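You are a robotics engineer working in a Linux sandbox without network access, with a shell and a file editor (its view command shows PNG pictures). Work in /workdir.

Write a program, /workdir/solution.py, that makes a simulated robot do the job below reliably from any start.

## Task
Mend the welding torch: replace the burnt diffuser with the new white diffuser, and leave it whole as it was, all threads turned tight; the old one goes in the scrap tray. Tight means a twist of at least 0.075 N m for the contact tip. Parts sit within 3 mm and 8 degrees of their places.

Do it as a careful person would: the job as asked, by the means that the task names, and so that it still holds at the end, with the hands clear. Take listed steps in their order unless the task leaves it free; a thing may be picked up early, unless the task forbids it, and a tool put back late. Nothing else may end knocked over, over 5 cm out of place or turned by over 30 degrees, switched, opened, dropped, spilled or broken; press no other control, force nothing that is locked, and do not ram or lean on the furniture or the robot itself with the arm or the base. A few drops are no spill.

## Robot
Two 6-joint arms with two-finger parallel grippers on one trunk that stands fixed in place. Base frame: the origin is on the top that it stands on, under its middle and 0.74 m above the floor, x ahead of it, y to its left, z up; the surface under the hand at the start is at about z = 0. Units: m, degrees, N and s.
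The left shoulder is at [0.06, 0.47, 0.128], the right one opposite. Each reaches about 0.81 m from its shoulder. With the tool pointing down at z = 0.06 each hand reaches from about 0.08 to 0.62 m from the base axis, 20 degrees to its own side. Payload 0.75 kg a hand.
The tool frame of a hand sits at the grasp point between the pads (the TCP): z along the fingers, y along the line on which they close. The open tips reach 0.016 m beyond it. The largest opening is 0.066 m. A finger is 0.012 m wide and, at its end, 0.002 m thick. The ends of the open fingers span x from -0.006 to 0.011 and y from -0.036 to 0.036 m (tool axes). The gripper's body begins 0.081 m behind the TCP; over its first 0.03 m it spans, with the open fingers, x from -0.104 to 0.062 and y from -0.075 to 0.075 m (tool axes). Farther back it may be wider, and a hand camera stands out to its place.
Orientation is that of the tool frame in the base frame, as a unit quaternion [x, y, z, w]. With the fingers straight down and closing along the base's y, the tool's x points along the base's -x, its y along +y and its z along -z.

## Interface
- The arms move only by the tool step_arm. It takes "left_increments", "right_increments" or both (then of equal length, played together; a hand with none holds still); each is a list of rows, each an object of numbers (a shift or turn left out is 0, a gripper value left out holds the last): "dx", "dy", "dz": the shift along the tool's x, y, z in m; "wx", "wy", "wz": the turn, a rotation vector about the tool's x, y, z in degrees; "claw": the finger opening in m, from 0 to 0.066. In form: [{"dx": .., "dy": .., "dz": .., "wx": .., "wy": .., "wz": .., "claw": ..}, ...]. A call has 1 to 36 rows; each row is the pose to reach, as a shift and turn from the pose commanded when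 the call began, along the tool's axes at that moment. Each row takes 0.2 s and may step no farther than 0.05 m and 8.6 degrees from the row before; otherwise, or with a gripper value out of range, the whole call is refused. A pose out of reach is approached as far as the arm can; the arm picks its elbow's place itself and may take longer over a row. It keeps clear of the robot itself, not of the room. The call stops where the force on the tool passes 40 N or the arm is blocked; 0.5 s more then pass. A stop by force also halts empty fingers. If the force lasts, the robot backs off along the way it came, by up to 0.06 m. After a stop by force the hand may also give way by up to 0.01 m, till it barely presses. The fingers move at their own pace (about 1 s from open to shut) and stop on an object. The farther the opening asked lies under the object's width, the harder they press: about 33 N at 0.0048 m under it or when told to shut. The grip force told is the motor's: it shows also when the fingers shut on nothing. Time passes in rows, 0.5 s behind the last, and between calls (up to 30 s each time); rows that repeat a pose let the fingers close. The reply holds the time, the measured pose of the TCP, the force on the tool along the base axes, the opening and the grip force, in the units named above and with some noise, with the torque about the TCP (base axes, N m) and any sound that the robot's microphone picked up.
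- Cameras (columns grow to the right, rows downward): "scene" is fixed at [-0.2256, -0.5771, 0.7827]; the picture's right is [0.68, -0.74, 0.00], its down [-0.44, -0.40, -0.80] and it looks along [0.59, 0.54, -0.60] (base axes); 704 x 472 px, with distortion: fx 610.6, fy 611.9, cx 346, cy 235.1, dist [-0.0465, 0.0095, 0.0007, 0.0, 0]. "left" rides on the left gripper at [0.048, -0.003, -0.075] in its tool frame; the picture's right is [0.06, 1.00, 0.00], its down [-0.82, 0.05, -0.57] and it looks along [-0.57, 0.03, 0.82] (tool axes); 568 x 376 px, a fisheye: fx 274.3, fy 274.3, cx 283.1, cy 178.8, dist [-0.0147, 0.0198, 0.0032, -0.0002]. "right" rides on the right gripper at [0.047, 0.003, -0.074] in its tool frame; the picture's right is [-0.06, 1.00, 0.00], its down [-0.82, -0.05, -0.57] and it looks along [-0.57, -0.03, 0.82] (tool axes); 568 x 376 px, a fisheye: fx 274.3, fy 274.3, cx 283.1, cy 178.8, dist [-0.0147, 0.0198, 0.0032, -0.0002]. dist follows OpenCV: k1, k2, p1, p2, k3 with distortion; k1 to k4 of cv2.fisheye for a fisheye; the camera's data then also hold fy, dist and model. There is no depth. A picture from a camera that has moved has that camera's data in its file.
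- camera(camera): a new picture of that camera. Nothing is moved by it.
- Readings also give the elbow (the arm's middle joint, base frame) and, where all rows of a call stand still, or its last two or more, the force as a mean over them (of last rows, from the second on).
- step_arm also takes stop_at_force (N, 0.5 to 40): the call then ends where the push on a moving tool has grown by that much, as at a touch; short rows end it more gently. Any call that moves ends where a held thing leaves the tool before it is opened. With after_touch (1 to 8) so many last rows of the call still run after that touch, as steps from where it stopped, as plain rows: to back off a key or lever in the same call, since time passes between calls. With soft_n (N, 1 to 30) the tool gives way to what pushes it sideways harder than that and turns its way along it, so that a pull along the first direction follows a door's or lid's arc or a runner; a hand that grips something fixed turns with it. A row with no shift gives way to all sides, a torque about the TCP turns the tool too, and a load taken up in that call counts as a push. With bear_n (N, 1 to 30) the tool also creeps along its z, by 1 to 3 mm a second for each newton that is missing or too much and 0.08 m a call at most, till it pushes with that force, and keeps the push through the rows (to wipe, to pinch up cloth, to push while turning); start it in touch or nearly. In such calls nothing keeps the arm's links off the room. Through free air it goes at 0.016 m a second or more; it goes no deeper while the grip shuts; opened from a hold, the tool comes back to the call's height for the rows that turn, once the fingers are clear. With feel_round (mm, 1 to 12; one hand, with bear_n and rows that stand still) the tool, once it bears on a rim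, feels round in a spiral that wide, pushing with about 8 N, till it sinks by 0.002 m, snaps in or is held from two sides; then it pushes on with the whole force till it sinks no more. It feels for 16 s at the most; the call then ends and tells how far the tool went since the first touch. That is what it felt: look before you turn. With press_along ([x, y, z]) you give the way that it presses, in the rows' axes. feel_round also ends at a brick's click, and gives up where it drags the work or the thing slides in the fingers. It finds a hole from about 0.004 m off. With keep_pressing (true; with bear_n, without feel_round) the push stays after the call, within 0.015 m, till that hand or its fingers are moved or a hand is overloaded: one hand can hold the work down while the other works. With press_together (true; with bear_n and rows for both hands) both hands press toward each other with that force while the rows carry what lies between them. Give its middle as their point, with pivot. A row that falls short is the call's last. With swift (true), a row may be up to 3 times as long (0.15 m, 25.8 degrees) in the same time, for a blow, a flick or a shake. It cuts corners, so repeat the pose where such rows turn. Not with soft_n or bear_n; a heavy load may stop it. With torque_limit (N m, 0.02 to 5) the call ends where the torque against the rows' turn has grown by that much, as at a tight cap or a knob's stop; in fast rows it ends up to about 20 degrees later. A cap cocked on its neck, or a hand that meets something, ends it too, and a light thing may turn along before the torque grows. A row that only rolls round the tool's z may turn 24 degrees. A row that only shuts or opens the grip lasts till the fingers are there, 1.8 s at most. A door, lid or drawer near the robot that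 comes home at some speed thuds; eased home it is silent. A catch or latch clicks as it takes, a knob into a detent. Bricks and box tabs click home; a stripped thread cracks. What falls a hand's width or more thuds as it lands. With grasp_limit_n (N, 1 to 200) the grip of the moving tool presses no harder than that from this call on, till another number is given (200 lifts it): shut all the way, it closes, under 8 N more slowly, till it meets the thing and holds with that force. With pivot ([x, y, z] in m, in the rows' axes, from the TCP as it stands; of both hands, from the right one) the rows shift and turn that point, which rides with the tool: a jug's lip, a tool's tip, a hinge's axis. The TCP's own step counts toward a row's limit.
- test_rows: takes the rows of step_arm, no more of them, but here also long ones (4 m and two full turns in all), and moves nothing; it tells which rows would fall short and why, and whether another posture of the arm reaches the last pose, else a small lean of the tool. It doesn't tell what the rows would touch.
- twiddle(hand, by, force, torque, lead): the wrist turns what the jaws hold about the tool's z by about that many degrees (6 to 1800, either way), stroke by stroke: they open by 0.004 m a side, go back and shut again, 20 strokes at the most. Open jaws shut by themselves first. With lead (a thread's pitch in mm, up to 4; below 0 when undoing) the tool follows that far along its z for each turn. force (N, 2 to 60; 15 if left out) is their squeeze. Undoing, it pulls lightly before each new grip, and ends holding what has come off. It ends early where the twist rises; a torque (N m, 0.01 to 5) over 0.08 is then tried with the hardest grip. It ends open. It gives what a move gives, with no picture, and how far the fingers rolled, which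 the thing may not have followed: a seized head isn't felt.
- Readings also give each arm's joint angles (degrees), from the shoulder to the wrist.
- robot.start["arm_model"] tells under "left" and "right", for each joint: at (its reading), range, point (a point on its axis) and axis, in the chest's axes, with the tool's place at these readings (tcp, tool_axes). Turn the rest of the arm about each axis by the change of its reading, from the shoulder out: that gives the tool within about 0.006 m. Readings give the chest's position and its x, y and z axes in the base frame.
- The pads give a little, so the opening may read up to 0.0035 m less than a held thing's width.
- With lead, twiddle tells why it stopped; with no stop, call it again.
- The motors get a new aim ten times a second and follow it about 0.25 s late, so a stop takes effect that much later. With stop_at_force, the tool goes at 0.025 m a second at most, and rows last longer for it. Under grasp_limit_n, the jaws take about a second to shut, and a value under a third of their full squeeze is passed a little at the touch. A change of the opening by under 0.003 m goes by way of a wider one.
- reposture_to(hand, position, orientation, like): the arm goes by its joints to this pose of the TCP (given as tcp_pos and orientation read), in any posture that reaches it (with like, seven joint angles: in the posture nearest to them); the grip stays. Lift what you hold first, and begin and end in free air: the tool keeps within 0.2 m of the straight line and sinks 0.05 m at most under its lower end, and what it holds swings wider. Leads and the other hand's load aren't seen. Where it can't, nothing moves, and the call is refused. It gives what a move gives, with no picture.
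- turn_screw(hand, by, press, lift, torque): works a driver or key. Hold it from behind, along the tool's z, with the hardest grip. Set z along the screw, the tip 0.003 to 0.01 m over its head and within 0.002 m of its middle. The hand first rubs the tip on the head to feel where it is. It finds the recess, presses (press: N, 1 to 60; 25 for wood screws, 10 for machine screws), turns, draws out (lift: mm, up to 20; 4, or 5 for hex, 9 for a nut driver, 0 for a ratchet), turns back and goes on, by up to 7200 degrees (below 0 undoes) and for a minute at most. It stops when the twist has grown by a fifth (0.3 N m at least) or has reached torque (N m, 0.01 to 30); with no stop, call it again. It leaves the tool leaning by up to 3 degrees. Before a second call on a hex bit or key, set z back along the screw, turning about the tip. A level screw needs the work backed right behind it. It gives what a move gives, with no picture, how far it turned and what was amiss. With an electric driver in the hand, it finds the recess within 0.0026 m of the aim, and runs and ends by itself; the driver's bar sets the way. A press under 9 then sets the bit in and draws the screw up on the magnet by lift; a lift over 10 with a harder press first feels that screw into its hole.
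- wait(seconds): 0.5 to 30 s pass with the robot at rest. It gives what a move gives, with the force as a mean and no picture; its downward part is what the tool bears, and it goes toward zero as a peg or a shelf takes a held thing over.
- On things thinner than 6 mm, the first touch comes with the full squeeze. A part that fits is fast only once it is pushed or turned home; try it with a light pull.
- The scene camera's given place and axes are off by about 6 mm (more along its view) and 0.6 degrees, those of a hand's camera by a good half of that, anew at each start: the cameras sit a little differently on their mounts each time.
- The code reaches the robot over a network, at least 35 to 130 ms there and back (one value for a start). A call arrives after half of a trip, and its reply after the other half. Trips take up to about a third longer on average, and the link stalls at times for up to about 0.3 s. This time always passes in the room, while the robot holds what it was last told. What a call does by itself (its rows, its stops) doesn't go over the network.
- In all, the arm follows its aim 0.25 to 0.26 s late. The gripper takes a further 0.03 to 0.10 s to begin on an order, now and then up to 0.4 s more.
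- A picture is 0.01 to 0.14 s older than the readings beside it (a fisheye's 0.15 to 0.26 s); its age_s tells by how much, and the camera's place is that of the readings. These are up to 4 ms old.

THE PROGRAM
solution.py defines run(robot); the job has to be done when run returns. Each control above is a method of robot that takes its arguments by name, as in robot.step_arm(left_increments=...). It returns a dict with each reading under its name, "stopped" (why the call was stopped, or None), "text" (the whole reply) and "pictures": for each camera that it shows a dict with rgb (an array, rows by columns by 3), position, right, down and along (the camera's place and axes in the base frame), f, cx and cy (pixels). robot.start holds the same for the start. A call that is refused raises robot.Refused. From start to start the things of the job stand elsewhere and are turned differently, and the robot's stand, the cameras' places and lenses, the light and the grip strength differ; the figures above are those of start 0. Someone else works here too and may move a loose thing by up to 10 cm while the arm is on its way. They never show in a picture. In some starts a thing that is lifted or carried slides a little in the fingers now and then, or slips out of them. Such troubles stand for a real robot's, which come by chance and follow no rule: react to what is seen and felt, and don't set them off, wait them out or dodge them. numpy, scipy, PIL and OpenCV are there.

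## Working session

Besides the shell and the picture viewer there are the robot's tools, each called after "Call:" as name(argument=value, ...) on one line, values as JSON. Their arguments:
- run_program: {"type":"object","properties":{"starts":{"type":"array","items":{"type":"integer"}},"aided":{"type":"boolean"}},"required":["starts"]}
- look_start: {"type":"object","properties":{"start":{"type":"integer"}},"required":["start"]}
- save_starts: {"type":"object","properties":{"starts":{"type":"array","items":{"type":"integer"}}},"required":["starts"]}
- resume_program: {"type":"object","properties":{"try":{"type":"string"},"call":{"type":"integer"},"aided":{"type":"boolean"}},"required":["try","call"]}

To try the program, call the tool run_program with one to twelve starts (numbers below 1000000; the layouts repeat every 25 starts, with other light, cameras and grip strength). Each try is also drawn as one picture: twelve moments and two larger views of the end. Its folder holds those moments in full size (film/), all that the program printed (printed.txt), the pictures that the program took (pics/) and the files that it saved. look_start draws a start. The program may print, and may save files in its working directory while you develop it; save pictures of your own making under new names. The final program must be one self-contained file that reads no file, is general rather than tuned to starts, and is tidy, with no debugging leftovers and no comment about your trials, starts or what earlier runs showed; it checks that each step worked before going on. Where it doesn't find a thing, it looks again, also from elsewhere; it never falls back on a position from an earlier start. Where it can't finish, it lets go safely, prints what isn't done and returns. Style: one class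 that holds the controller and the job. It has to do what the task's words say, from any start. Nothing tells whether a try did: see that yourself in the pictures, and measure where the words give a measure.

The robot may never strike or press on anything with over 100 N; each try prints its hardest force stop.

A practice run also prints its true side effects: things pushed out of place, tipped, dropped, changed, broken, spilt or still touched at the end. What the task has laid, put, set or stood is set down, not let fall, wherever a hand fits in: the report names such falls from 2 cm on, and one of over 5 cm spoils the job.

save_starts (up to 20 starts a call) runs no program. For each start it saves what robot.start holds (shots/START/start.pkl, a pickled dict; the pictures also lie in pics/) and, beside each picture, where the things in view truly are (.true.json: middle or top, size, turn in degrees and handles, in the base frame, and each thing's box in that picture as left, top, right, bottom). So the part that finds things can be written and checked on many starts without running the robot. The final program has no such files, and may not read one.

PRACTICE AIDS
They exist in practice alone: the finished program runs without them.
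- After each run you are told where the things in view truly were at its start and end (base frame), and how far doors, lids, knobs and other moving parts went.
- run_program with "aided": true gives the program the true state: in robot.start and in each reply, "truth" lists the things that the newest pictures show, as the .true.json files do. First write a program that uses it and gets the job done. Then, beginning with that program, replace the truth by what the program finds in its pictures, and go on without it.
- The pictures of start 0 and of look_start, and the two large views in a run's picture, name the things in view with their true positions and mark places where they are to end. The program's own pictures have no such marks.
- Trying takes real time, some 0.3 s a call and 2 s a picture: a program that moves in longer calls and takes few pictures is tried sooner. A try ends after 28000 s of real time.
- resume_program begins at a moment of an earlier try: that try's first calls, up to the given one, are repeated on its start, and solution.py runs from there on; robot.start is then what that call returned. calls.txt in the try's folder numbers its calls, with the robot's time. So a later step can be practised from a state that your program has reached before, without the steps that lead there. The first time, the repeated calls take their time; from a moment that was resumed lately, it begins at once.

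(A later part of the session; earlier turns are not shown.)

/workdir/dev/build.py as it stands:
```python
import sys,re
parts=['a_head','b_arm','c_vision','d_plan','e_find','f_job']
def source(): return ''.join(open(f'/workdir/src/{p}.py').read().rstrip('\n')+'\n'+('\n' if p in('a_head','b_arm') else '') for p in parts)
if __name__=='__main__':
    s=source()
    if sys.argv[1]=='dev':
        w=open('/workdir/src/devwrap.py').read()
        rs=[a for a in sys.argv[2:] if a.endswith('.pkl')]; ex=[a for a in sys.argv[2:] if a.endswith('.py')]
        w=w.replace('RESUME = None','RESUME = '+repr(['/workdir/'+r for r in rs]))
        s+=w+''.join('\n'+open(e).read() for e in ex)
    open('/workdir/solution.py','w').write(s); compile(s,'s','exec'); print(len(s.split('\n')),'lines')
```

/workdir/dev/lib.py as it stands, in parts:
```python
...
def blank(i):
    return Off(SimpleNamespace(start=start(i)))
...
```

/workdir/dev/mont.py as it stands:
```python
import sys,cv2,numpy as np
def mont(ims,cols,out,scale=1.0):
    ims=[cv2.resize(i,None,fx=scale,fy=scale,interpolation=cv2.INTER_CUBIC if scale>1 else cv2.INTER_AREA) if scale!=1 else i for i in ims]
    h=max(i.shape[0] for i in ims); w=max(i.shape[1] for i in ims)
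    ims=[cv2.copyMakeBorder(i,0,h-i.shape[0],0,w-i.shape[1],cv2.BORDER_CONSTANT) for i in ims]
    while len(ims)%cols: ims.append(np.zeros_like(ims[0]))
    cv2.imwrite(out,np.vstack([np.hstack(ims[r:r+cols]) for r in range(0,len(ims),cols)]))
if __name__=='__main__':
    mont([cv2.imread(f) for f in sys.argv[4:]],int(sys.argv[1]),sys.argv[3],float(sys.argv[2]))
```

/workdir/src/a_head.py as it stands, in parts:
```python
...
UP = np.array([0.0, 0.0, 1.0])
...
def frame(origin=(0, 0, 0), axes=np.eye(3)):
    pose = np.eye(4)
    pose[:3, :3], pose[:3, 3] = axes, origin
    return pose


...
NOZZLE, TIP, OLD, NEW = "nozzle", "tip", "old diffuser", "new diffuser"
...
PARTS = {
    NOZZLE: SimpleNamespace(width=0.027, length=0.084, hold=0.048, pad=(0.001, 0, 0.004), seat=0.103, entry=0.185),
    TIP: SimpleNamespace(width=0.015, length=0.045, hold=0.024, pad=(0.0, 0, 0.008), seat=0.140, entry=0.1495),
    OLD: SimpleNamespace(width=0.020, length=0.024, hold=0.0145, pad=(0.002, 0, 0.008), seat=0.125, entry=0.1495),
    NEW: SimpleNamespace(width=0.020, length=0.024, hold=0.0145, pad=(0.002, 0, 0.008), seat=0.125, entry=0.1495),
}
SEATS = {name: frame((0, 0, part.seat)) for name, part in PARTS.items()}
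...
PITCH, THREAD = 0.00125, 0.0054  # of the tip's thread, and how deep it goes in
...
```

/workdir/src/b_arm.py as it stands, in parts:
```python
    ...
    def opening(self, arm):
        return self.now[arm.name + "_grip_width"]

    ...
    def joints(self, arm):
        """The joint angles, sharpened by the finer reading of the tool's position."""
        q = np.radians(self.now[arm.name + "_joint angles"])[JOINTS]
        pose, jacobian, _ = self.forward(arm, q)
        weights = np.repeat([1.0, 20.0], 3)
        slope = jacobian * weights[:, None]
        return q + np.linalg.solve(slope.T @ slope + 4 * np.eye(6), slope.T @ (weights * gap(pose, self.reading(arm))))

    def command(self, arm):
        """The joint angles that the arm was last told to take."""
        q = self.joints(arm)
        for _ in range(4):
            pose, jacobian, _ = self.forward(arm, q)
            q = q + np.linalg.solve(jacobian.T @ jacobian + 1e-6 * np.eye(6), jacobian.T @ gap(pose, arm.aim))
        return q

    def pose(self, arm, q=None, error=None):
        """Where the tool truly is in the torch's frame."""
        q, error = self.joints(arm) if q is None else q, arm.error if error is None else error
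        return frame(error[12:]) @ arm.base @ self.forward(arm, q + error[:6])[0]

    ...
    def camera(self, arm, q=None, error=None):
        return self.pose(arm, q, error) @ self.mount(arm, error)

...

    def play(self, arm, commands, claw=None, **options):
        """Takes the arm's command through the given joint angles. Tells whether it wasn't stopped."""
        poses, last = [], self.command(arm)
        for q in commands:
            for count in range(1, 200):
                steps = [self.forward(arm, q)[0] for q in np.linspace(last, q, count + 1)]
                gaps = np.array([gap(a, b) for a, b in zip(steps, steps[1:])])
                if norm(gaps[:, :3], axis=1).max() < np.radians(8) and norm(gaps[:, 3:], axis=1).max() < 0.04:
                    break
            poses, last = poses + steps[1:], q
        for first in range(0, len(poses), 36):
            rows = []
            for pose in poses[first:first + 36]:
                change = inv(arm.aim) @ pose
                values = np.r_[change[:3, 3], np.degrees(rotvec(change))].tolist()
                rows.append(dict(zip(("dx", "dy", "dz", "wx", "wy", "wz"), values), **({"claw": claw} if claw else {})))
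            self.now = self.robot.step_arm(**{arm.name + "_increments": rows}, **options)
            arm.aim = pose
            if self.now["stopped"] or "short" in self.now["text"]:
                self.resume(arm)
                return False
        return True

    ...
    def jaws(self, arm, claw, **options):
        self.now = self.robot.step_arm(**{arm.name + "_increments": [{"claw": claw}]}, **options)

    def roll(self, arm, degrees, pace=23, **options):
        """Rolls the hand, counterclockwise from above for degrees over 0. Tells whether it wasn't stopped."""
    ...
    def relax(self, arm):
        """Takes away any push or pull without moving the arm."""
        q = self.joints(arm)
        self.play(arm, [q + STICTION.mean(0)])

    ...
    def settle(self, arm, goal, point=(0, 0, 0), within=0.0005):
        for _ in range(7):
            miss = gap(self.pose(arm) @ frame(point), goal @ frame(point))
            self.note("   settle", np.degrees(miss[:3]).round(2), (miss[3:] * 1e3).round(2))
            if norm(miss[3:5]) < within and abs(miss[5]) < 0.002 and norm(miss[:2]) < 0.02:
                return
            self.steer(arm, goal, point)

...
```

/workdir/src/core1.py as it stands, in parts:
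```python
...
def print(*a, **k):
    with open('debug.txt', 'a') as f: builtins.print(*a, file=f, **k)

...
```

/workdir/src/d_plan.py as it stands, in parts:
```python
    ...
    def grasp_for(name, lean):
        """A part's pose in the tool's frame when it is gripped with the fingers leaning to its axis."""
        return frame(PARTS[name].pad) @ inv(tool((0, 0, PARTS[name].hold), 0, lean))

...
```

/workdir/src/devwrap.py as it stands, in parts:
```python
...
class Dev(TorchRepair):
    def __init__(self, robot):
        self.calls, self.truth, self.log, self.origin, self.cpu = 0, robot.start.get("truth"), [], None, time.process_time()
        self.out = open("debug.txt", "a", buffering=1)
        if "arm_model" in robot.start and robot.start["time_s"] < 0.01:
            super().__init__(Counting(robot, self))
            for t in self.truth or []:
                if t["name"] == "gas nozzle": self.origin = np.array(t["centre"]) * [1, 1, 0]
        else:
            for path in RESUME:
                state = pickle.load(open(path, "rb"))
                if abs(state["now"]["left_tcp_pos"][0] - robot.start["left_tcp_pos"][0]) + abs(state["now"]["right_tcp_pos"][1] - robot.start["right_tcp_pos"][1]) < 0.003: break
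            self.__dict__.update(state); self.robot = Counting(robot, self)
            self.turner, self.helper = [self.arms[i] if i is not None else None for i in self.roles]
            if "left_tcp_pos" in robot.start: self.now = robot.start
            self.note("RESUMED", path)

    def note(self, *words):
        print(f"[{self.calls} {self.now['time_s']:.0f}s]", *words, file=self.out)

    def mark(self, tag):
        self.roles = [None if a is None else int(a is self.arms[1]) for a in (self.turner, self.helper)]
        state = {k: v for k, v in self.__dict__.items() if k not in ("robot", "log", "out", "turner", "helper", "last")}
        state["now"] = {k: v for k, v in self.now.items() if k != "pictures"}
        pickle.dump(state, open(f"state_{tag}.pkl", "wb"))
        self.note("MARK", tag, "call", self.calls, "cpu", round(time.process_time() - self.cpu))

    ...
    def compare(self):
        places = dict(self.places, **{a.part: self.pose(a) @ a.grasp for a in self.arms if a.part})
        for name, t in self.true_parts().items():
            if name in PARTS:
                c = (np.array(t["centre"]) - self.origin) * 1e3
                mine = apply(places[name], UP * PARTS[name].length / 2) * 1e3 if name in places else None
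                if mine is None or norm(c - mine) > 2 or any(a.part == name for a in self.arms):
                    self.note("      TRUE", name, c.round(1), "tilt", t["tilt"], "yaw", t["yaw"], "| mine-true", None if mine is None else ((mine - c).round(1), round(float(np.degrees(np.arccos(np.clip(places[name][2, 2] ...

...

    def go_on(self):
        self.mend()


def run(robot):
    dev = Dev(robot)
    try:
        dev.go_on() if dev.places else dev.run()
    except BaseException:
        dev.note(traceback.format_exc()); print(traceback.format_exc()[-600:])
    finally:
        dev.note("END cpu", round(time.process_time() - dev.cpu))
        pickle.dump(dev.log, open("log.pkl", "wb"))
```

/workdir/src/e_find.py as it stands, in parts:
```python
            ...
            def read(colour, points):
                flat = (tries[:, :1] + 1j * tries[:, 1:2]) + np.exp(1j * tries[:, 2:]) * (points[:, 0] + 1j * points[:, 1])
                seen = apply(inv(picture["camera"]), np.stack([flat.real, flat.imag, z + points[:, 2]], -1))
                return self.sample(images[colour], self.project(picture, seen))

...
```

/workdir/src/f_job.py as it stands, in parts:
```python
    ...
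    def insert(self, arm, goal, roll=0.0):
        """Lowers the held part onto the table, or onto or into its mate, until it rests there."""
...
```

View /workdir/runs/011_start13/film.png

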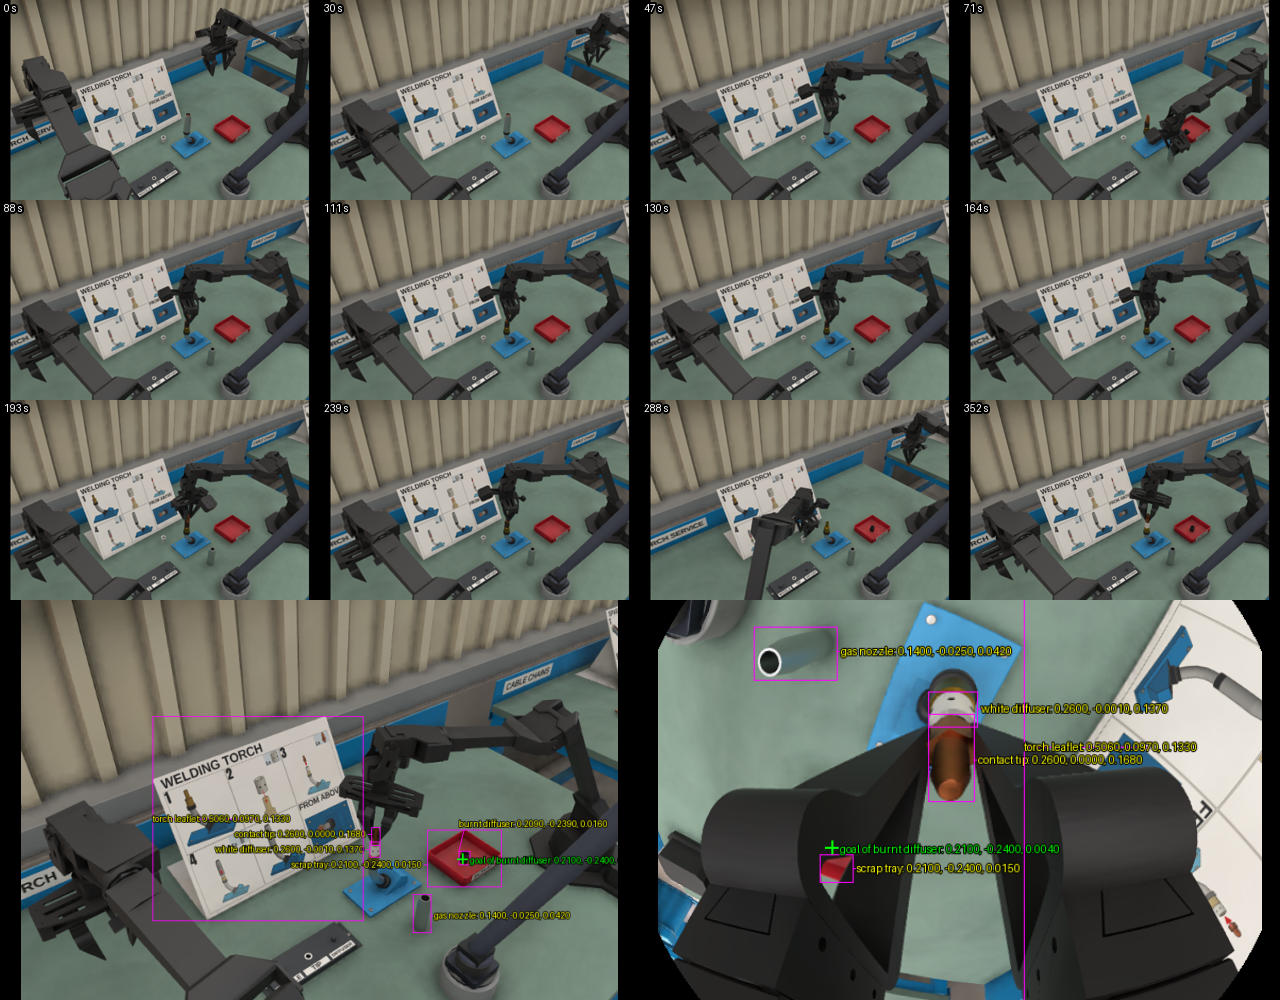

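```bash
cd /workdir && cut -c1-180 runs/011_start13/debug.txt | sed -n '331,400p' | grep -v "TRUE tip  *\[ *-[0-9]*\. -4"; echo ======; grep -n "MARK\|carry\|grip \|TEXT" runs/011_start21/debug.txt | cut -c1-150; cut -c1-180 runs/011_start21/debug.txt | tail -62 | head -44
```

```text
[312 327s] MARK screw call 312 cpu 14
[312 327s] travel left 0 0 0.85 [-12. -33. 114.   3.  99.  -7.]
[313 332s] travel right 0 0 0.85 [ 68.  35.  40.  -2. 103. 128.]
[316 338s] locate tip 27 30 [-0.1 -0.6  0. ] [-0.4  0.  -0.1]
[316 338s] refine right 152 165 [-0.12 -0.08  0.04] [1.2 1.  0.5]
[316 338s] LOOK 16 right True tcp [ -1.1  -0.4 220.1] err [-4.7 -1.6  1.8  1.1  1.9 -1.5]
[316 338s]       TRUE tip [ -3.   1. 209.] tilt 1 yaw 149.0 | mine-true (array([ 1.6, -0.8,  1.6]), 0.6)
[316 338s]    settle [ 0.5   0.28 -0.05] [ 1.27 -0.05  2.26]
[317 339s]    settle [ 0.08 -0.04 -0.06] [ 2.03 -0.53 -3.08]
[318 340s]    settle [ 0.37 -0.21 -0.02] [-0.09 -0.46  0.42]
[319 340s]    feed [10.  21.1 14.4  0. ] [-0.9 -1.8] [5.9, 14.7, 4.5]
[320 341s]    feed [10.   8.7  5.7  0. ] [0.1 0.8] [5.4, 13.4, 4.1]
[321 342s]    feed [ 5.7  7.4 -1.7  0. ] [0.1 0.5] [2.9, 7.6, 3.4]
[323 343s] locate tip 30 36 [-0.3  0.5 -0. ] [ 0.4  0.1 -0.2]
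[323 343s] refine right 133 158 [ 0.09  0.04 -0.06] [-0.1 -0.3 -0.4]
[323 343s] LOOK 17 right True tcp [ -0.1  -0.7 184.4] err [-4.7 -1.6  1.8  1.2  1.9 -1.5]
[323 343s]       TRUE tip [ -1.   1. 173.] tilt 1 yaw 149.0 | mine-true (array([ 0.5, -0.6,  2.2]), 0.6)
[323 343s]    settle [-0.63  0.06 -0.08] [ 0.49 -0.62  0.81]
[324 344s]    settle [-0.6   0.04 -0.1 ] [ 0.69 -0.62  1.  ]
[325 345s]    settle [-0.25  0.12  0.23] [0.09 0.64 2.96]
[326 346s]    settle [-0.23  0.09 -0.08] [0.49 0.82 2.68]
[327 346s]    settle [-0.29  0.32  0.19] [-0.24  0.63  1.83]
[328 347s]    settle [-0.9   0.48  0.19] [-0.89 -1.44 -0.23]
[329 348s]    settle [-0.53  0.24 -0.07] [-0.    0.    1.32]
[330 349s]    feed [2.5 4.  4.8 0. ] [-0.2  0.7] [3.1, 8.8, 1.5]
[331 350s]    feed [2.5 0.8 4.  1.3] [-0.7  0.6] [2.6, 6.5, 4.0]
[332 350s]    feed [2.5 0.1 3.8 3.6] [-0.7  0.5] [4.3, 7.9, 10.3]
[333 351s]    feed [2.5 0.  3.8 6. ] [-0.7  0.5] [4.0, 7.5, 11.4]
[334 352s]    feed [5.  0.1 5.7 4.8] [-0.7  0.3] [5.0, 7.3, 14.0]
[334 352s] Traceback (most recent call last):
  File "solution.py", line 1231, in run
    dev.go_on() if dev.places else dev.run()
                                   ~~~~~~~^^
  File "solution.py", line 1146, in run
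    self.mend()
    ~~~~~~~~~^^
  File "solution.py", line 1138, in mend
    self.screw_in(self.turner)
    ~~~~~~~~~~~~~^^^^^^^^^^^^^
  File "solution.py", line 1106, in screw_in
    raise SystemExit
SystemExit

[334 352s] END cpu 15
======
47:[20 38s] MARK surveyed call 20 cpu 6
48:[20 38s] carry new diffuser left 0 0.01 [-141.    2.    0.]
73:[33 58s] grip new diffuser 0.0177
94:[52 76s] MARK nozzle call 52 cpu 9
95:[52 76s] carry nozzle right 33 0.8 [  92. -215.    0.]
117:[70 101s] grip nozzle 0.0256
122:[75 104s]   TEXT step_arm None ['heard: pop']
157:[106 131s] MARK unscrew call 106 cpu 14
175:[118 148s] grip tip 0.0141
181:[129 161s] grip tip 0.0141
186:[139 173s] grip tip 0.0141
190:[148 185s] grip tip 0.0141
196:[159 198s] grip tip 0.0141
200:[168 209s] grip tip 0.0141
205:[174 216s] MARK old call 174 cpu 15
206:[174 216s] carry old diffuser right 25 0.66 [ -51. -240.    4.]
230:[190 237s] grip old diffuser 0.0177
257:[212 256s] MARK new call 212 cpu 17
258:[212 256s] carry new diffuser right -25 1.07 [  0.   0. 125.]
297:[226 276s] grip new diffuser 0.0172
361:    if not self.carry(NEW, SEATS[NEW], self.free_arms()):
363:  File "solution.py", line 1056, in carry
[235 286s]    settle [ 0.34  0.01 -0.06] [-0.08 -0.2  -2.03]
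[236 286s]    settle [ 0.39  0.13 -0.11] [-0.42  0.   -1.79]
[237 287s]    feed [10.  17.2 -6.4  0. ] [-0.5 -0.2] [8.1, 15.1, 7.1]
[239 288s] locate new diffuser 30 39 [-0.1  0.3 -0. ] [-0.2 -0.1  0.5]
[239 288s] refine right 169 172 [-0.14 -0.11 -0.05] [ 0.4 -0.6 -0.1]
[239 288s] LOOK 18 right True tcp [  0.7  -4.8 169.7] err [ 0.1  0.1 -0.   2.7 -1.7  4.4]
[239 288s]       TRUE new diffuser [  1.   2. 160.] tilt 1 yaw 21.0 | mine-true (array([-0.4, -1.4, -0.5]), 0.8)
[239 288s]       TRUE tip [-86. 391. 254.] tilt 0 yaw -151.0 | mine-true (array([5.9, 4.4, 5.3]), 0.3)
[239 288s]       TRUE nozzle [  93. -211.   42.] tilt 0 yaw -119.0 | mine-true (array([-0.8, -4.3,  0. ]), 0.0)
[239 288s]       TRUE old diffuser [ -49. -238.   16.] tilt 0 yaw -103.0 | mine-true (array([-1.6, -1.6,  0. ]), 0.0)
[239 288s]    settle [ 0.73 -0.34  0.38] [-0.52 -0.43  6.03]
[240 289s]    settle [ 0.51 -0.1   0.2 ] [ 0.25 -0.31  6.07]
[241 290s]    settle [-0.34  0.5   0.09] [ 0.63  1.15 -7.48]
[242 291s]    settle [-0.76  0.56  0.55] [-0.38 -0.27 -7.65]
[243 292s]    settle [-0.36  0.18  0.66] [ 0.59  0.04 -0.09]
[244 292s]    settle [-0.86  0.76  0.84] [-1.94 -1.99  0.94]
[245 293s]    settle [-0.29  0.46  0.71] [-0.42  0.25 -0.36]
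[247 295s]    feed [ 2.5  0.3 13.3  2.1] [ 1.4 -0.9] [-0.7, -1.4, 0.5]
[248 296s]    feed [ 2.5  0.3 12.9  4.1] [ 1.1 -0.5] [4.1, 8.4, 3.5]
[249 296s]    feed [ 2.5  0.7 12.3  5.6] [-1.7  0.7] [0.9, 0.9, 1.0]
[250 297s]    feed [1.7 1.  0.7 0.2] [0.6 0.1] [-5.7, -10.5, -4.6]
[252 298s] locate new diffuser 32 39 [-0. -0. -0.] [ 0.1 -0.  -0.1]
[252 298s] refine right 164 167 [0.05 0.04 0.02] [ 0.1  0.2 -0.1]
[252 298s] LOOK 19 right True tcp [ -0.1  -5.9 177.9] err [ 0.1  0.1 -0.1  2.7 -1.7  4.4]
[252 298s]       TRUE new diffuser [  0.   1. 168.] tilt 1 yaw 21.0 | mine-true (array([-0.2, -1.2, -0. ]), 0.6)
[252 298s]       TRUE tip [-86. 391. 254.] tilt 0 yaw -151.0 | mine-true (array([5.8, 4.3, 5.3]), 0.3)
[252 298s]       TRUE nozzle [  93. -211.   42.] tilt 0 yaw -119.0 | mine-true (array([-0.8, -4.3,  0. ]), 0.0)
[252 298s]       TRUE old diffuser [ -49. -238.   16.] tilt 0 yaw -103.0 | mine-true (array([-1.6, -1.6,  0. ]), 0.0)
[252 298s]    settle [-0.48  0.33  0.51] [ 0.13  0.14 -2.48]
[253 299s]    settle [-0.81  0.44  0.63] [-0.6  -1.03 -1.93]
[254 300s]    settle [-0.05  0.26  0.67] [-0.29  1.12  3.53]
[255 301s]    settle [0.02 0.22 0.66] [-0.17  1.35  3.73]
[256 302s]    settle [-0.47  0.12  0.7 ] [ 0.3  -0.46  3.52]
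[257 302s]    settle [-0.51  0.16  0.67] [ 0.3  -0.55  3.22]
[258 303s]    settle [-0.26  0.56  1.07] [-1.55  0.57  3.23]
[260 305s]    feed [2.5 3.  7.1 0. ] [0.3 0.5] [-0.6, -2.0, -2.9]
[261 305s]    feed [2.5 2.  5.1 0. ] [-0.1  0.4] [5.4, 10.7, 4.0]
[262 306s]    feed [2.5 3.2 1.9 0. ] [-0.   0.3] [4.8, 11.0, 4.1]
[263 307s]    feed [ 1.9  2.5 -0.6  0. ] [-0.   0.2] [5.3, 10.5, 3.8]
[264 308s]    feed [ 5.   3.  15.9  0.5] [-0.1  0.4] [0.4, -0.5, -0.5]
[265 308s]    feed [ 5.   0.7 15.2  4.4] [-0.3  0.4] [3.3, 5.8, 4.8]
[265 308s] Traceback (most recent call last):
  File "solution.py", line 1231, in run
    dev.go_on() if dev.places else dev.run()
```

```bash
cd /workdir && for s in 20 1; do echo ==== $s; grep -n "MARK\|carry\|TRUE new\|spotted" runs/011_start$s/debug.txt | cut -c1-150; cut -c1-180 runs/011_start$s/debug.txt | tail -36 | head -18; done; cat runs/011_start20/calls.txt | head -20
```

```text
==== 20
7:[7 11s]       TRUE new diffuser [ 34. 112.  12.] tilt 0 yaw -3.0 | mine-true None
16:[10 14s]       TRUE new diffuser [ 34. 112.  12.] tilt 0 yaw -3.0 | mine-true None
18:[10 14s] spotted leaflet 0.71 [118.6 118.5   0. ] [0. 0. 1.]
22:[10 14s] spotted tray 0.9 [ -50.9 -239.9    0. ] [-0.  0.  1.]
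33:[10 14s] spotted new diffuser 0.83 [ 34.5 112.5  -0. ] [-0. -0.  1.]
47:[20 39s] MARK surveyed call 20 cpu 5
48:[20 39s] carry new diffuser left 0 0.01 [-119.  -27.    0.]
59:[24 50s] spotted new diffuser 0.76 [ 33.6 111.7  -0.1] [-0.  0.  1.]
79:[40 68s]       TRUE new diffuser [-124.  -22.   43.] tilt 0 yaw -25.0 | mine-true (array([-2.8,  1.4,  3.3]), 0.0)
92:[53 79s] MARK nozzle call 53 cpu 9
93:[53 79s] carry nozzle left 0 0.01 [ 51. 107.   0.]
97:[56 84s]       TRUE new diffuser [-115.  -29.   12.] tilt 0 yaw -24.0 | mine-true (array([-3.9,  2. ,  0. ]), 0.0)
109:[66 92s]       TRUE new diffuser [-115.  -29.   12.] tilt 0 yaw -24.0 | mine-true (array([-3.9,  2. ,  0. ]), 0.0)
128:[81 107s]       TRUE new diffuser [-115.  -29.   12.] tilt 0 yaw -24.0 | mine-true (array([-3.9,  2. ,  0. ]), 0.0)
147:[99 122s] MARK unscrew call 99 cpu 10
151:[102 127s]       TRUE new diffuser [-115.  -29.   12.] tilt 0 yaw -24.0 | mine-true (array([-3.9,  2. ,  0. ]), 0.0)
161:[109 133s]       TRUE new diffuser [-115.  -29.   12.] tilt 0 yaw -24.0 | mine-true (array([-3.9,  2. ,  0. ]), 0.0)
206:[183 224s] MARK old call 183 cpu 11
207:[183 224s] carry old diffuser right 15 0.31 [ -51. -240.    4.]
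212:[187 235s]       TRUE new diffuser [-115.  -29.   12.] tilt 0 yaw -24.0 | mine-true (array([-3.9,  2. ,  0. ]), 0.0)
222:[193 239s]       TRUE new diffuser [-115.  -29.   12.] tilt 0 yaw -24.0 | mine-true (array([-3.9,  2. ,  0. ]), 0.0)
237:[203 250s]       TRUE new diffuser [-115.  -29.   12.] tilt 0 yaw -24.0 | mine-true (array([-3.9,  2. ,  0. ]), 0.0)
251:[214 260s] MARK new call 214 cpu 13
252:[214 260s] carry new diffuser right 15 0.27 [  0.   0. 125.]
256:[217 263s]       TRUE new diffuser [-142.   30.   12.] tilt 0 yaw -24.0 | mine-true (array([ 23.1, -57. ,   0. ]), 0.0)
278:    if not self.carry(NEW, SEATS[NEW], self.free_arms()):
280:  File "solution.py", line 1055, in carry
[217 263s] refine right 186 198 [-0.03 -0.11  0.39] [2.4 1.5 4.1]
[217 263s] LOOK 15 right True tcp [-121.1  -23.7   52.9] err [-2.2  1.5 -2.2  0.9 -0.   4.2]
[217 263s]       TRUE new diffuser [-142.   30.   12.] tilt 0 yaw -24.0 | mine-true (array([ 23.1, -57. ,   0. ]), 0.0)
[217 263s]       TRUE tip [-79. 462. 257.] tilt 2 yaw 94.0 | mine-true (array([2.6, 3.8, 0.8]), 1.0)
[217 263s]       TRUE nozzle [ 54. 105.  42.] tilt 0 yaw -75.0 | mine-true (array([-2.9,  1.8,  0. ]), 0.0)
[217 263s]       TRUE old diffuser [ -61. -235.   16.] tilt 0 yaw -91.0 | mine-true (array([10.1, -4.9,  0. ]), 0.0)
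[217 263s] search new diffuser [(0.25, [-24.0, -78.0]), (0.23, [-143.0, 20.0]), (0.22, [-78.0, -7.0]), (0.21, [-17.0, -37.0]), (0.2, [-26.0, -49.0])]
[217 263s] locate new diffuser 0 12 [0. 0. 0.] [0. 0. 0.]
[217 263s] locate new diffuser 0 10 [ 0. -0. -0.] [-0.7  9.5  0.3]
[217 263s] locate new diffuser 0 10 [ 0.  0. -0.] [ 3.2  1.3 -0.1]
[217 263s] locate new diffuser 0 10 [0. 0. 0.] [ 1.2 -0.5  0. ]
[217 263s] search new diffuser [(0.25, [-21.0, -88.0]), (0.25, [-149.0, 11.0]), (0.23, [-89.0, -4.0]), (0.2, [-16.0, -35.0]), (0.21, [-2.0, -31.0])]
[217 263s] locate new diffuser 0 8 [ 0.   0.  47.8] [-3.4  4.3  0.1]
[217 263s] locate new diffuser 0 11 [0. 0. 0.] [0. 0. 0.]
[217 263s] locate new diffuser 0 19 [0. 0. 0.] [0. 0. 0.]
[217 263s] locate new diffuser 0 9 [ 0.  -0.   4.3] [ 0. -1. -0.]
[217 263s] Traceback (most recent call last):
  File "solution.py", line 1231, in run
==== 1
7:[7 14s]       TRUE new diffuser [-57.  39.  12.] tilt 0 yaw -171.0 | mine-true None
16:[10 18s]       TRUE new diffuser [-57.  39.  12.] tilt 0 yaw -171.0 | mine-true None
18:[10 18s] spotted leaflet 0.89 [109.5 -52.4   0. ] [0. 0. 1.]
22:[10 18s] spotted tray 0.9 [ -50.6 -239.8    0. ] [-0.  0.  1.]
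33:[10 18s] spotted new diffuser 0.89 [-57.1  39.    0. ] [-0. -0.  1.]
47:[20 42s] MARK surveyed call 20 cpu 6
48:[20 42s] MARK nozzle call 20 cpu 7
49:[20 42s] carry nozzle left 0 0.02 [ 71. 160.   0.]
101:[67 93s] MARK unscrew call 67 cpu 10
151:[141 184s] MARK old call 141 cpu 11
152:[141 184s] carry old diffuser right 15 0.28 [ -51. -240.    4.]
192:[174 222s] MARK new call 174 cpu 12
193:[174 222s] carry new diffuser right 33 0.98 [  0.   0. 125.]
197:[177 228s]       TRUE new diffuser [-110.   81.   12.] tilt 0 yaw -172.0 | mine-true (array([ 52.9, -42. ,   0. ]), 0.0)
216:    if not self.carry(NEW, SEATS[NEW], self.free_arms()):
218:  File "solution.py", line 1055, in carry
[174 222s] MARK new call 174 cpu 12
[174 222s] carry new diffuser right 33 0.98 [  0.   0. 125.]
[174 222s] travel right 0 1 0.82 [ 81.  62.  27. -33.  97.  93.]
[177 228s] refine right 203 230 [-0.37  0.14  1.  ] [-2.6 -2.3 -3.3]
[177 228s] LOOK 13 right True tcp [-65.8  39.1  53.3] err [-1.2 -0.4 -0.6 -0.4 -2.2  2.4]
[177 228s]       TRUE new diffuser [-110.   81.   12.] tilt 0 yaw -172.0 | mine-true (array([ 52.9, -42. ,   0. ]), 0.0)
[177 228s]       TRUE tip [-77. 446. 253.] tilt 1 yaw -150.0 | mine-true (array([0.5, 2.3, 3.7]), 0.8)
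[177 228s]       TRUE old diffuser [ -44. -237.   16.] tilt 0 yaw -113.0 | mine-true (array([-6.6, -2.8,  0. ]), 0.0)
[177 228s] search new diffuser [(0.3, [-29.0, -9.0]), (0.22, [4.0, 57.0]), (0.2, [-22.0, -74.0]), (0.19, [-28.0, -29.0]), (0.19, [-25.0, -44.0])]
[177 228s] locate new diffuser 0 4 [0. 0. 0.] [ 7.2 -4.2 -0. ]
[177 228s] locate new diffuser 0 9 [0. 0. 0.] [0. 0. 0.]
[177 228s] search new diffuser [(0.29, [-20.0, -16.0]), (0.28, [-16.0, -7.0]), (0.2, [-16.0, -60.0]), (0.2, [-12.0, -83.0]), (0.21, [-18.0, -83.0])]
[177 228s] locate new diffuser 0 11 [-0.  -0.   0.1] [ 3.6 -3.1  0.3]
[177 228s] locate new diffuser 0 10 [-0.  0.  2.] [ 3.9 -7.7  0.2]
[177 228s] locate new diffuser 0 10 [0. 0. 0.] [0. 0. 0.]
[177 228s] locate new diffuser 0 7 [-0.   0.  -8.9] [ 3.  -0.4  0. ]
[177 228s] Traceback (most recent call last):
  File "solution.py", line 1231, in run
1 0.9 s reposture_to
2 1.7 s reposture_to
3 4.8 s step_arm
4 6.3 s step_arm
5 10.1 s step_arm
6 11.1 s wait
7 11.2 s camera
8 13.3 s step_arm
9 14.4 s wait
10 14.5 s camera
11 22.0 s step_arm
12 23.1 s wait
13 23.2 s camera
14 29.2 s step_arm
15 34.3 s step_arm
16 35.4 s wait
17 35.4 s camera
18 37.7 s step_arm
19 38.8 s wait
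20 38.9 s camera
```

```bash
cd /workdir && python3 - <<'E'
p='src/devwrap.py'; s=open(p).read()
s=s.replace('''    def go_on(self):''','''    def play(self, arm, commands, claw=None, **options):
        q0, u0 = self.joints(arm), self.command(arm)
        done = super().play(arm, commands, claw, **options)
        import sys
        self.moves.append(dict(arm=arm.name, q0=q0, u0=u0, q=self.joints(arm), u=self.command(arm), f=self.now[arm.name + "_wrist_force"], t=self.now[arm.name + "_wrist_torque"],
                               part=arm.part, w=self.opening(arm), by=sys._getframe(1).f_code.co_name + "/" + sys._getframe(2).f_code.co_name, call=self.calls, time=self.now["time_s"]))
        return done

    def go_on(self):''')
s=s.replace('''        self.out = open(''','''        self.moves = []
        self.out = open(''')
s=s.replace('"helper", "last")}','"helper", "last", "moves")}')
s=s.replace('''        pickle.dump(dev.log, open("log.pkl", "wb"))''','''        pickle.dump(dev.log, open("log.pkl", "wb")); pickle.dump(dev.moves, open("moves.pkl", "wb"))''')
s=s.replace("if mine is None or norm(c - mine) > 2 or any(a.part == name for a in self.arms):","if (mine is None or norm(c - mine) > 2 or any(a.part == name for a in self.arms)) and self.told.get(name) != tuple(c.round()):\n                    self.told[name] = tuple(c.round())")
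s=s.replace("        self.moves = []\n","        self.moves, self.told = [], {}\n")
open(p,'w').write(s)
E
cat > dev/e9.py <<'E'
def go_on(self):
    arm = self.turner
    access = self.insert(arm, frame(UP * THREAD) @ SEATS[TIP], np.radians(130))
    self.mark("inserted")
    def show(tag):
        t = [(x["centre"], x["yaw"], x["tilt"]) for x in self.truth if x["name"] == "contact tip"]
        self.note(tag, "q5", round(np.degrees(self.joints(arm)[5]), 2), "tension", np.degrees(self.command(arm) - self.joints(arm)).round(2), "z", round(self.pose(arm)[2, 3] * 1e3, 2),
                  self.now[arm.name + "_wrist_force"], self.now[arm.name + "_wrist_torque"], self.opening(arm), t)
    show("in")
    total = 0
    for k in range(6):
        start = self.pose(arm)
        for _ in range(2):
            ok = self.roll(arm, -120, torque_limit=0.06); show(("stroke", ok))
        total += 240
        self.relax(arm)
        self.jaws(arm, 0.026); show("open")
        self.roll(arm, 240)
        goal = frame(-UP * PITCH * total / 360) @ access.place @ inv(self.grasp_for(TIP, 0))
        self.settle(arm, goal, PARTS[TIP].pad, 0.001)
        self.robot.camera(camera=arm.name)
        self.jaws(arm, 0.0); show("grip")
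    self.mark("nearly")
    for k in range(40):
        ok = self.roll(arm, -6, pace=2, torque_limit=0.1); show(("slow", ok))
        if not ok or abs(self.now[arm.name + "_wrist_torque"][2]) > 0.1: break
    self.mark("tight")
    for k in range(40):
        ok = self.roll(arm, -1.5, pace=1); show(("over", ok))
Dev.go_on = go_on
E
python3 dev/build.py dev runs/011_start13/state_screw.pkl dev/e9.py
```

```text
1278 lines
```

Call:
resume_program(try="runs/011_start13", call=312, aided=true)

```text
start 13: the program ran to its end; ended at 367 s after 34 calls; force stops 0; side effects: none; picture: runs/012_start13/film.png
truly, at the start (base frame, m): white diffuser middle [0.349, 0.047, 0.012], turned -129.0 degrees; contact tip middle [0.26, 0.0, 0.163], turned -90.0 degrees; gas nozzle middle [0.26, 0.0, 0.145], turned -90.0 degrees; torch scrap top [0.21, -0.24, 0.004], turned -90.0 degrees; scrap tray middle [0.21, -0.24, 0.015], turned -90.0 degrees; torch leaflet middle [0.506, 0.097, 0.133], turned -90.0 degrees
truly, at the end (base frame, m): white diffuser middle [0.26, -0.001, 0.137], turned -93.0 degrees; contact tip middle [0.26, 0.0, 0.168], turned 102.0 degrees; gas nozzle middle [0.14, -0.025, 0.042], turned -75.0 degrees; burnt diffuser middle [0.209, -0.239, 0.016], turned -135.0 degrees; torch scrap top [0.21, -0.24, 0.004], turned -90.0 degrees; torch leaflet middle [0.506, 0.097, 0.133], turned -90.0 degrees; scrap tray middle [0.21, -0.24, 0.015], turned -90.0 degrees
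Traceback (most recent call last):
  File "solution.py", line 1241, in run
    dev.go_on() if dev.places else dev.run()
    ~~~~~~~~~^^
  File "solution.py", line 1267, in go_on
    self.settle(arm, goal, PARTS[TIP].pad, 0.001)
    ~~~~~~~~~~~^^^^^^^^^^^^^^^^^^^^^^^^^^^^^^^^^^
  File "solution.py", line 379, in settle
    self.steer(arm, goal, point)
    ~~~~~~~~~~^^^^^^^^^^^^^^^^^^
  File "solution.py", line 370, in steer
    raise RuntimeError("the %s arm was stopped" % arm.name)
RuntimeError: the right arm was stopped
```

```bash
cd /workdir && cut -c1-260 runs/012_start13/debug.txt | grep -v "settle\|feed" | head -50
```

```text
[312 327s] RESUMED /workdir/runs/011_start13/state_screw.pkl
[312 327s] travel left 0 0 0.85 [-12. -33. 114.   3.  99.  -7.]
[313 332s] travel right 0 0 0.85 [ 68.  35.  40.  -2. 103. 128.]
[316 338s] locate tip 28 31 [-0.2 -0.7  0. ] [-0.3  0.  -0.2]
[316 338s] refine right 146 165 [-0.14 -0.01  0.06] [1.2 0.6 0.5]
[316 338s] LOOK 0 right True tcp [ -1.8  -0.3 219.8] err [-4.7 -1.6  1.8  1.1  1.9 -1.5]
[316 338s]       TRUE tip [ -3.   1. 208.] tilt 1 yaw 149.0 | mine-true (array([ 1. , -0.7,  2.4]), 0.9)
[324 344s] locate tip 26 36 [-0.2  1.6 -0. ] [ 0.8  0.1 -0.3]
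[324 344s] refine right 132 157 [ 0.01 -0.01 -0.05] [-0.  -0.  -0.4]
[324 344s] LOOK 1 right True tcp [  0.4  -1.2 184.1] err [-4.7 -1.6  1.8  1.1  1.9 -1.5]
[324 344s]       TRUE tip [ -1.   1. 173.] tilt 0 yaw 149.0 | mine-true (array([ 0.7, -0.7,  2. ]), 2.0)
[337 354s] MARK inserted call 337 cpu 1
[337 354s] in q5 128.7 tension [-0.02 -0.53  0.43  0.05 -0.05 -0.09] z 178.5 [4.5, 10.0, 14.6] [-0.25, 0.15, -0.02] 0.014 [([0.26, 0.0, 0.168], 149.0, 0)]
[338 354s]   TEXT step_arm None ['right hand out of reach, approached as far as the arm can: row 3 (row 3: joint 6 at its end (1 is at the shoulder); short by 0.0 m and 13.0 degrees)']
[338 356s] ('stroke', True) q5 175.19 tension [-0.01 -0.47  0.29 -0.03  0.03 73.44] z 178.23 [2.0, 7.3, 11.1] [-0.14, 0.16, 0.02] 0.014 [([0.26, 0.0, 0.168], 102.0, 0)]
[339 356s]   TEXT step_arm None ['right hand out of reach, approached as far as the arm can: row 1 (row 1: joint 6 at its end (1 is at the shoulder); short by 0.001 m and 20.0 degrees)']
[339 357s] ('stroke', True) q5 175.19 tension [  -0.03   -0.43    0.21    0.02    0.12 -166.58] z 178.23 [1.9, 7.5, 11.0] [-0.16, 0.17, 0.04] 0.014 [([0.26, 0.0, 0.168], 102.0, 0)]
[340 357s]   TEXT step_arm None ['right hand out of reach, approached as far as the arm can: row 1 (row 1: joint 6 at its end (1 is at the shoulder); short by 0.001 m and 8.0 degrees)']
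[342 359s] open q5 175.2 tension [-0.01 -0.25 -0.07 -0.02  0.03 -0.01] z 175.69 [-0.8, -1.5, 2.1] [0.0, 0.02, 0.0] 0.026 [([0.26, 0.0, 0.168], 102.0, 0)]
[345 363s]   TEXT step_arm None ['right hand out of reach, approached as far as the arm can: row 15 (row 15: joint 6 at its end (1 is at the shoulder); short by 0.001 m and 4.0 degrees)']
[346 367s] Traceback (most recent call last):
  File "solution.py", line 1241, in run
    dev.go_on() if dev.places else dev.run()
    ~~~~~~~~~^^
  File "solution.py", line 1267, in go_on
    ~~~~~~~~~~~^^^^^^^^^^^^^^^^^^^^^^^^^^^^^^^^^^
    self.steer(arm, goal, point)
    ~~~~~~~~~~^^^^^^^^^^^^^^^^^^
  File "solution.py", line 370, in steer
    raise RuntimeError("the %s arm was stopped" % arm.name)
RuntimeError: the right arm was stopped

[346 367s] END cpu 1
```

```bash
cd /workdir && python3 - <<'E'
exec(open('dev/lib.py').read())
v=blank(0)
for a in v.arms:
    print(a.name,np.degrees(a.at),'\n',a.axes.round(3),'\n',a.points,'\n',np.degrees(a.limits).T)
E
grep "travel" runs/011_start21/debug.txt
```

```text
left [ 36.96  -5.05  74.68  -0.05 110.97  36.87] 
 [[ 0.     0.    -1.   ]
 [ 0.601  0.799  0.   ]
 [ 0.601  0.799  0.   ]
 [-0.749  0.564 -0.348]
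 [ 0.601  0.799  0.001]
 [ 0.008 -0.007  1.   ]] 
 [[0.06   0.4701 0.08  ]
 [0.06   0.4701 0.128 ]
 [0.0863 0.4503 0.4321]
 [0.2361 0.3376 0.5018]
 [0.311  0.2812 0.5366]
 [0.3102 0.282  0.4318]] 
 [[-175. -104.    2. -175. -105. -175.]
 [ 175.   70.  178.  175.  126.  175.]]
right [ -0.02 -19.21  90.82   0.07 108.88   0.11] 
 [[ 0.     0.     1.   ]
 [ 0.     1.     0.   ]
 [ 0.     1.     0.   ]
 [ 0.949 -0.     0.316]
 [ 0.     1.     0.001]
 [-0.009  0.001 -1.   ]] 
 [[ 0.06   -0.4699  0.08  ]
 [ 0.06   -0.4699  0.128 ]
 [ 0.0175 -0.4699  0.4309]
 [ 0.2073 -0.47    0.494 ]
 [ 0.3022 -0.47    0.5256]
 [ 0.3013 -0.4699  0.4208]] 
 [[-175. -104.    2. -175. -105. -175.]
 [ 175.   70.  178.  175.  126.  175.]]
[2 2s] travel left 0 0 0.85 [ -9. -33. 114.  -0.  99. -10.]
[3 4s] travel right 0 0 0.85 [ -9. -33. 114.  -0.  99. -10.]
[4 6s] travel left 0 0 0.85 [ 63.  19.  42.   0. 119.  63.]
[7 11s] travel left 0 0 0.85 [ 56.   9.  70.   1. 103.  58.]
[10 14s] travel left 0 0 0.85 [  47.   18.   58.    1.  107. -130.]
[13 23s] travel left 0 0 0.85 [ -9. -33. 114.   1. 101.  -9.]
[14 29s] travel right 0 0 0.85 [73. 15. 57. -2. 88. 71.]
[17 35s] travel right 0 0 0.85 [72. 31. 42. -4. 88. 67.]
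[20 38s] travel right 0 0 0.85 [ -9. -33. 114.  -3. 101. -13.]
[21 45s] travel left 0 0 0.56 [ 49.   4. 117.   1.  61.   8.]
[37 61s] travel left 3 0 0.6 [ 72.  14. 106.   1.  62.  -1.]
[52 76s] travel left 1 0 0.85 [ -9. -34. 115.   1. 101.  -8.]
[53 83s] travel right 0 0 0.85 [ 65.  40.  32.   4.  78. -15.]
[84 112s] travel right 1 0 0.85 [ 47.  11. 104.  -3.  32.  -4.]
[106 131s] travel right 0 0 0.74 [ -9. -33. 114.  -3. 101. -14.]
[107 135s] travel left 0 0 0.85 [  55.   18.   68.    1.   96. -123.]
[174 216s] travel left 0 0 0.85 [ -8. -34. 115.   1. 101.  -8.]
[175 220s] travel right 0 0 0.85 [ 66.  44.  34.   2.  79. -15.]
[195 241s] travel right 0 1 0.85 [ 58.   1. 126.   0.  28. -10.]
[212 256s] travel right 0 0 0.85 [ 72.  44.  59.  22.  69. 103.]
[215 263s] travel right 0 2 0.85 [77. 54. 40. 21. 97. 65.]
[231 279s] travel right 1 1 0.85 [ 63.  46.  31.   8.  83. 149.]
```

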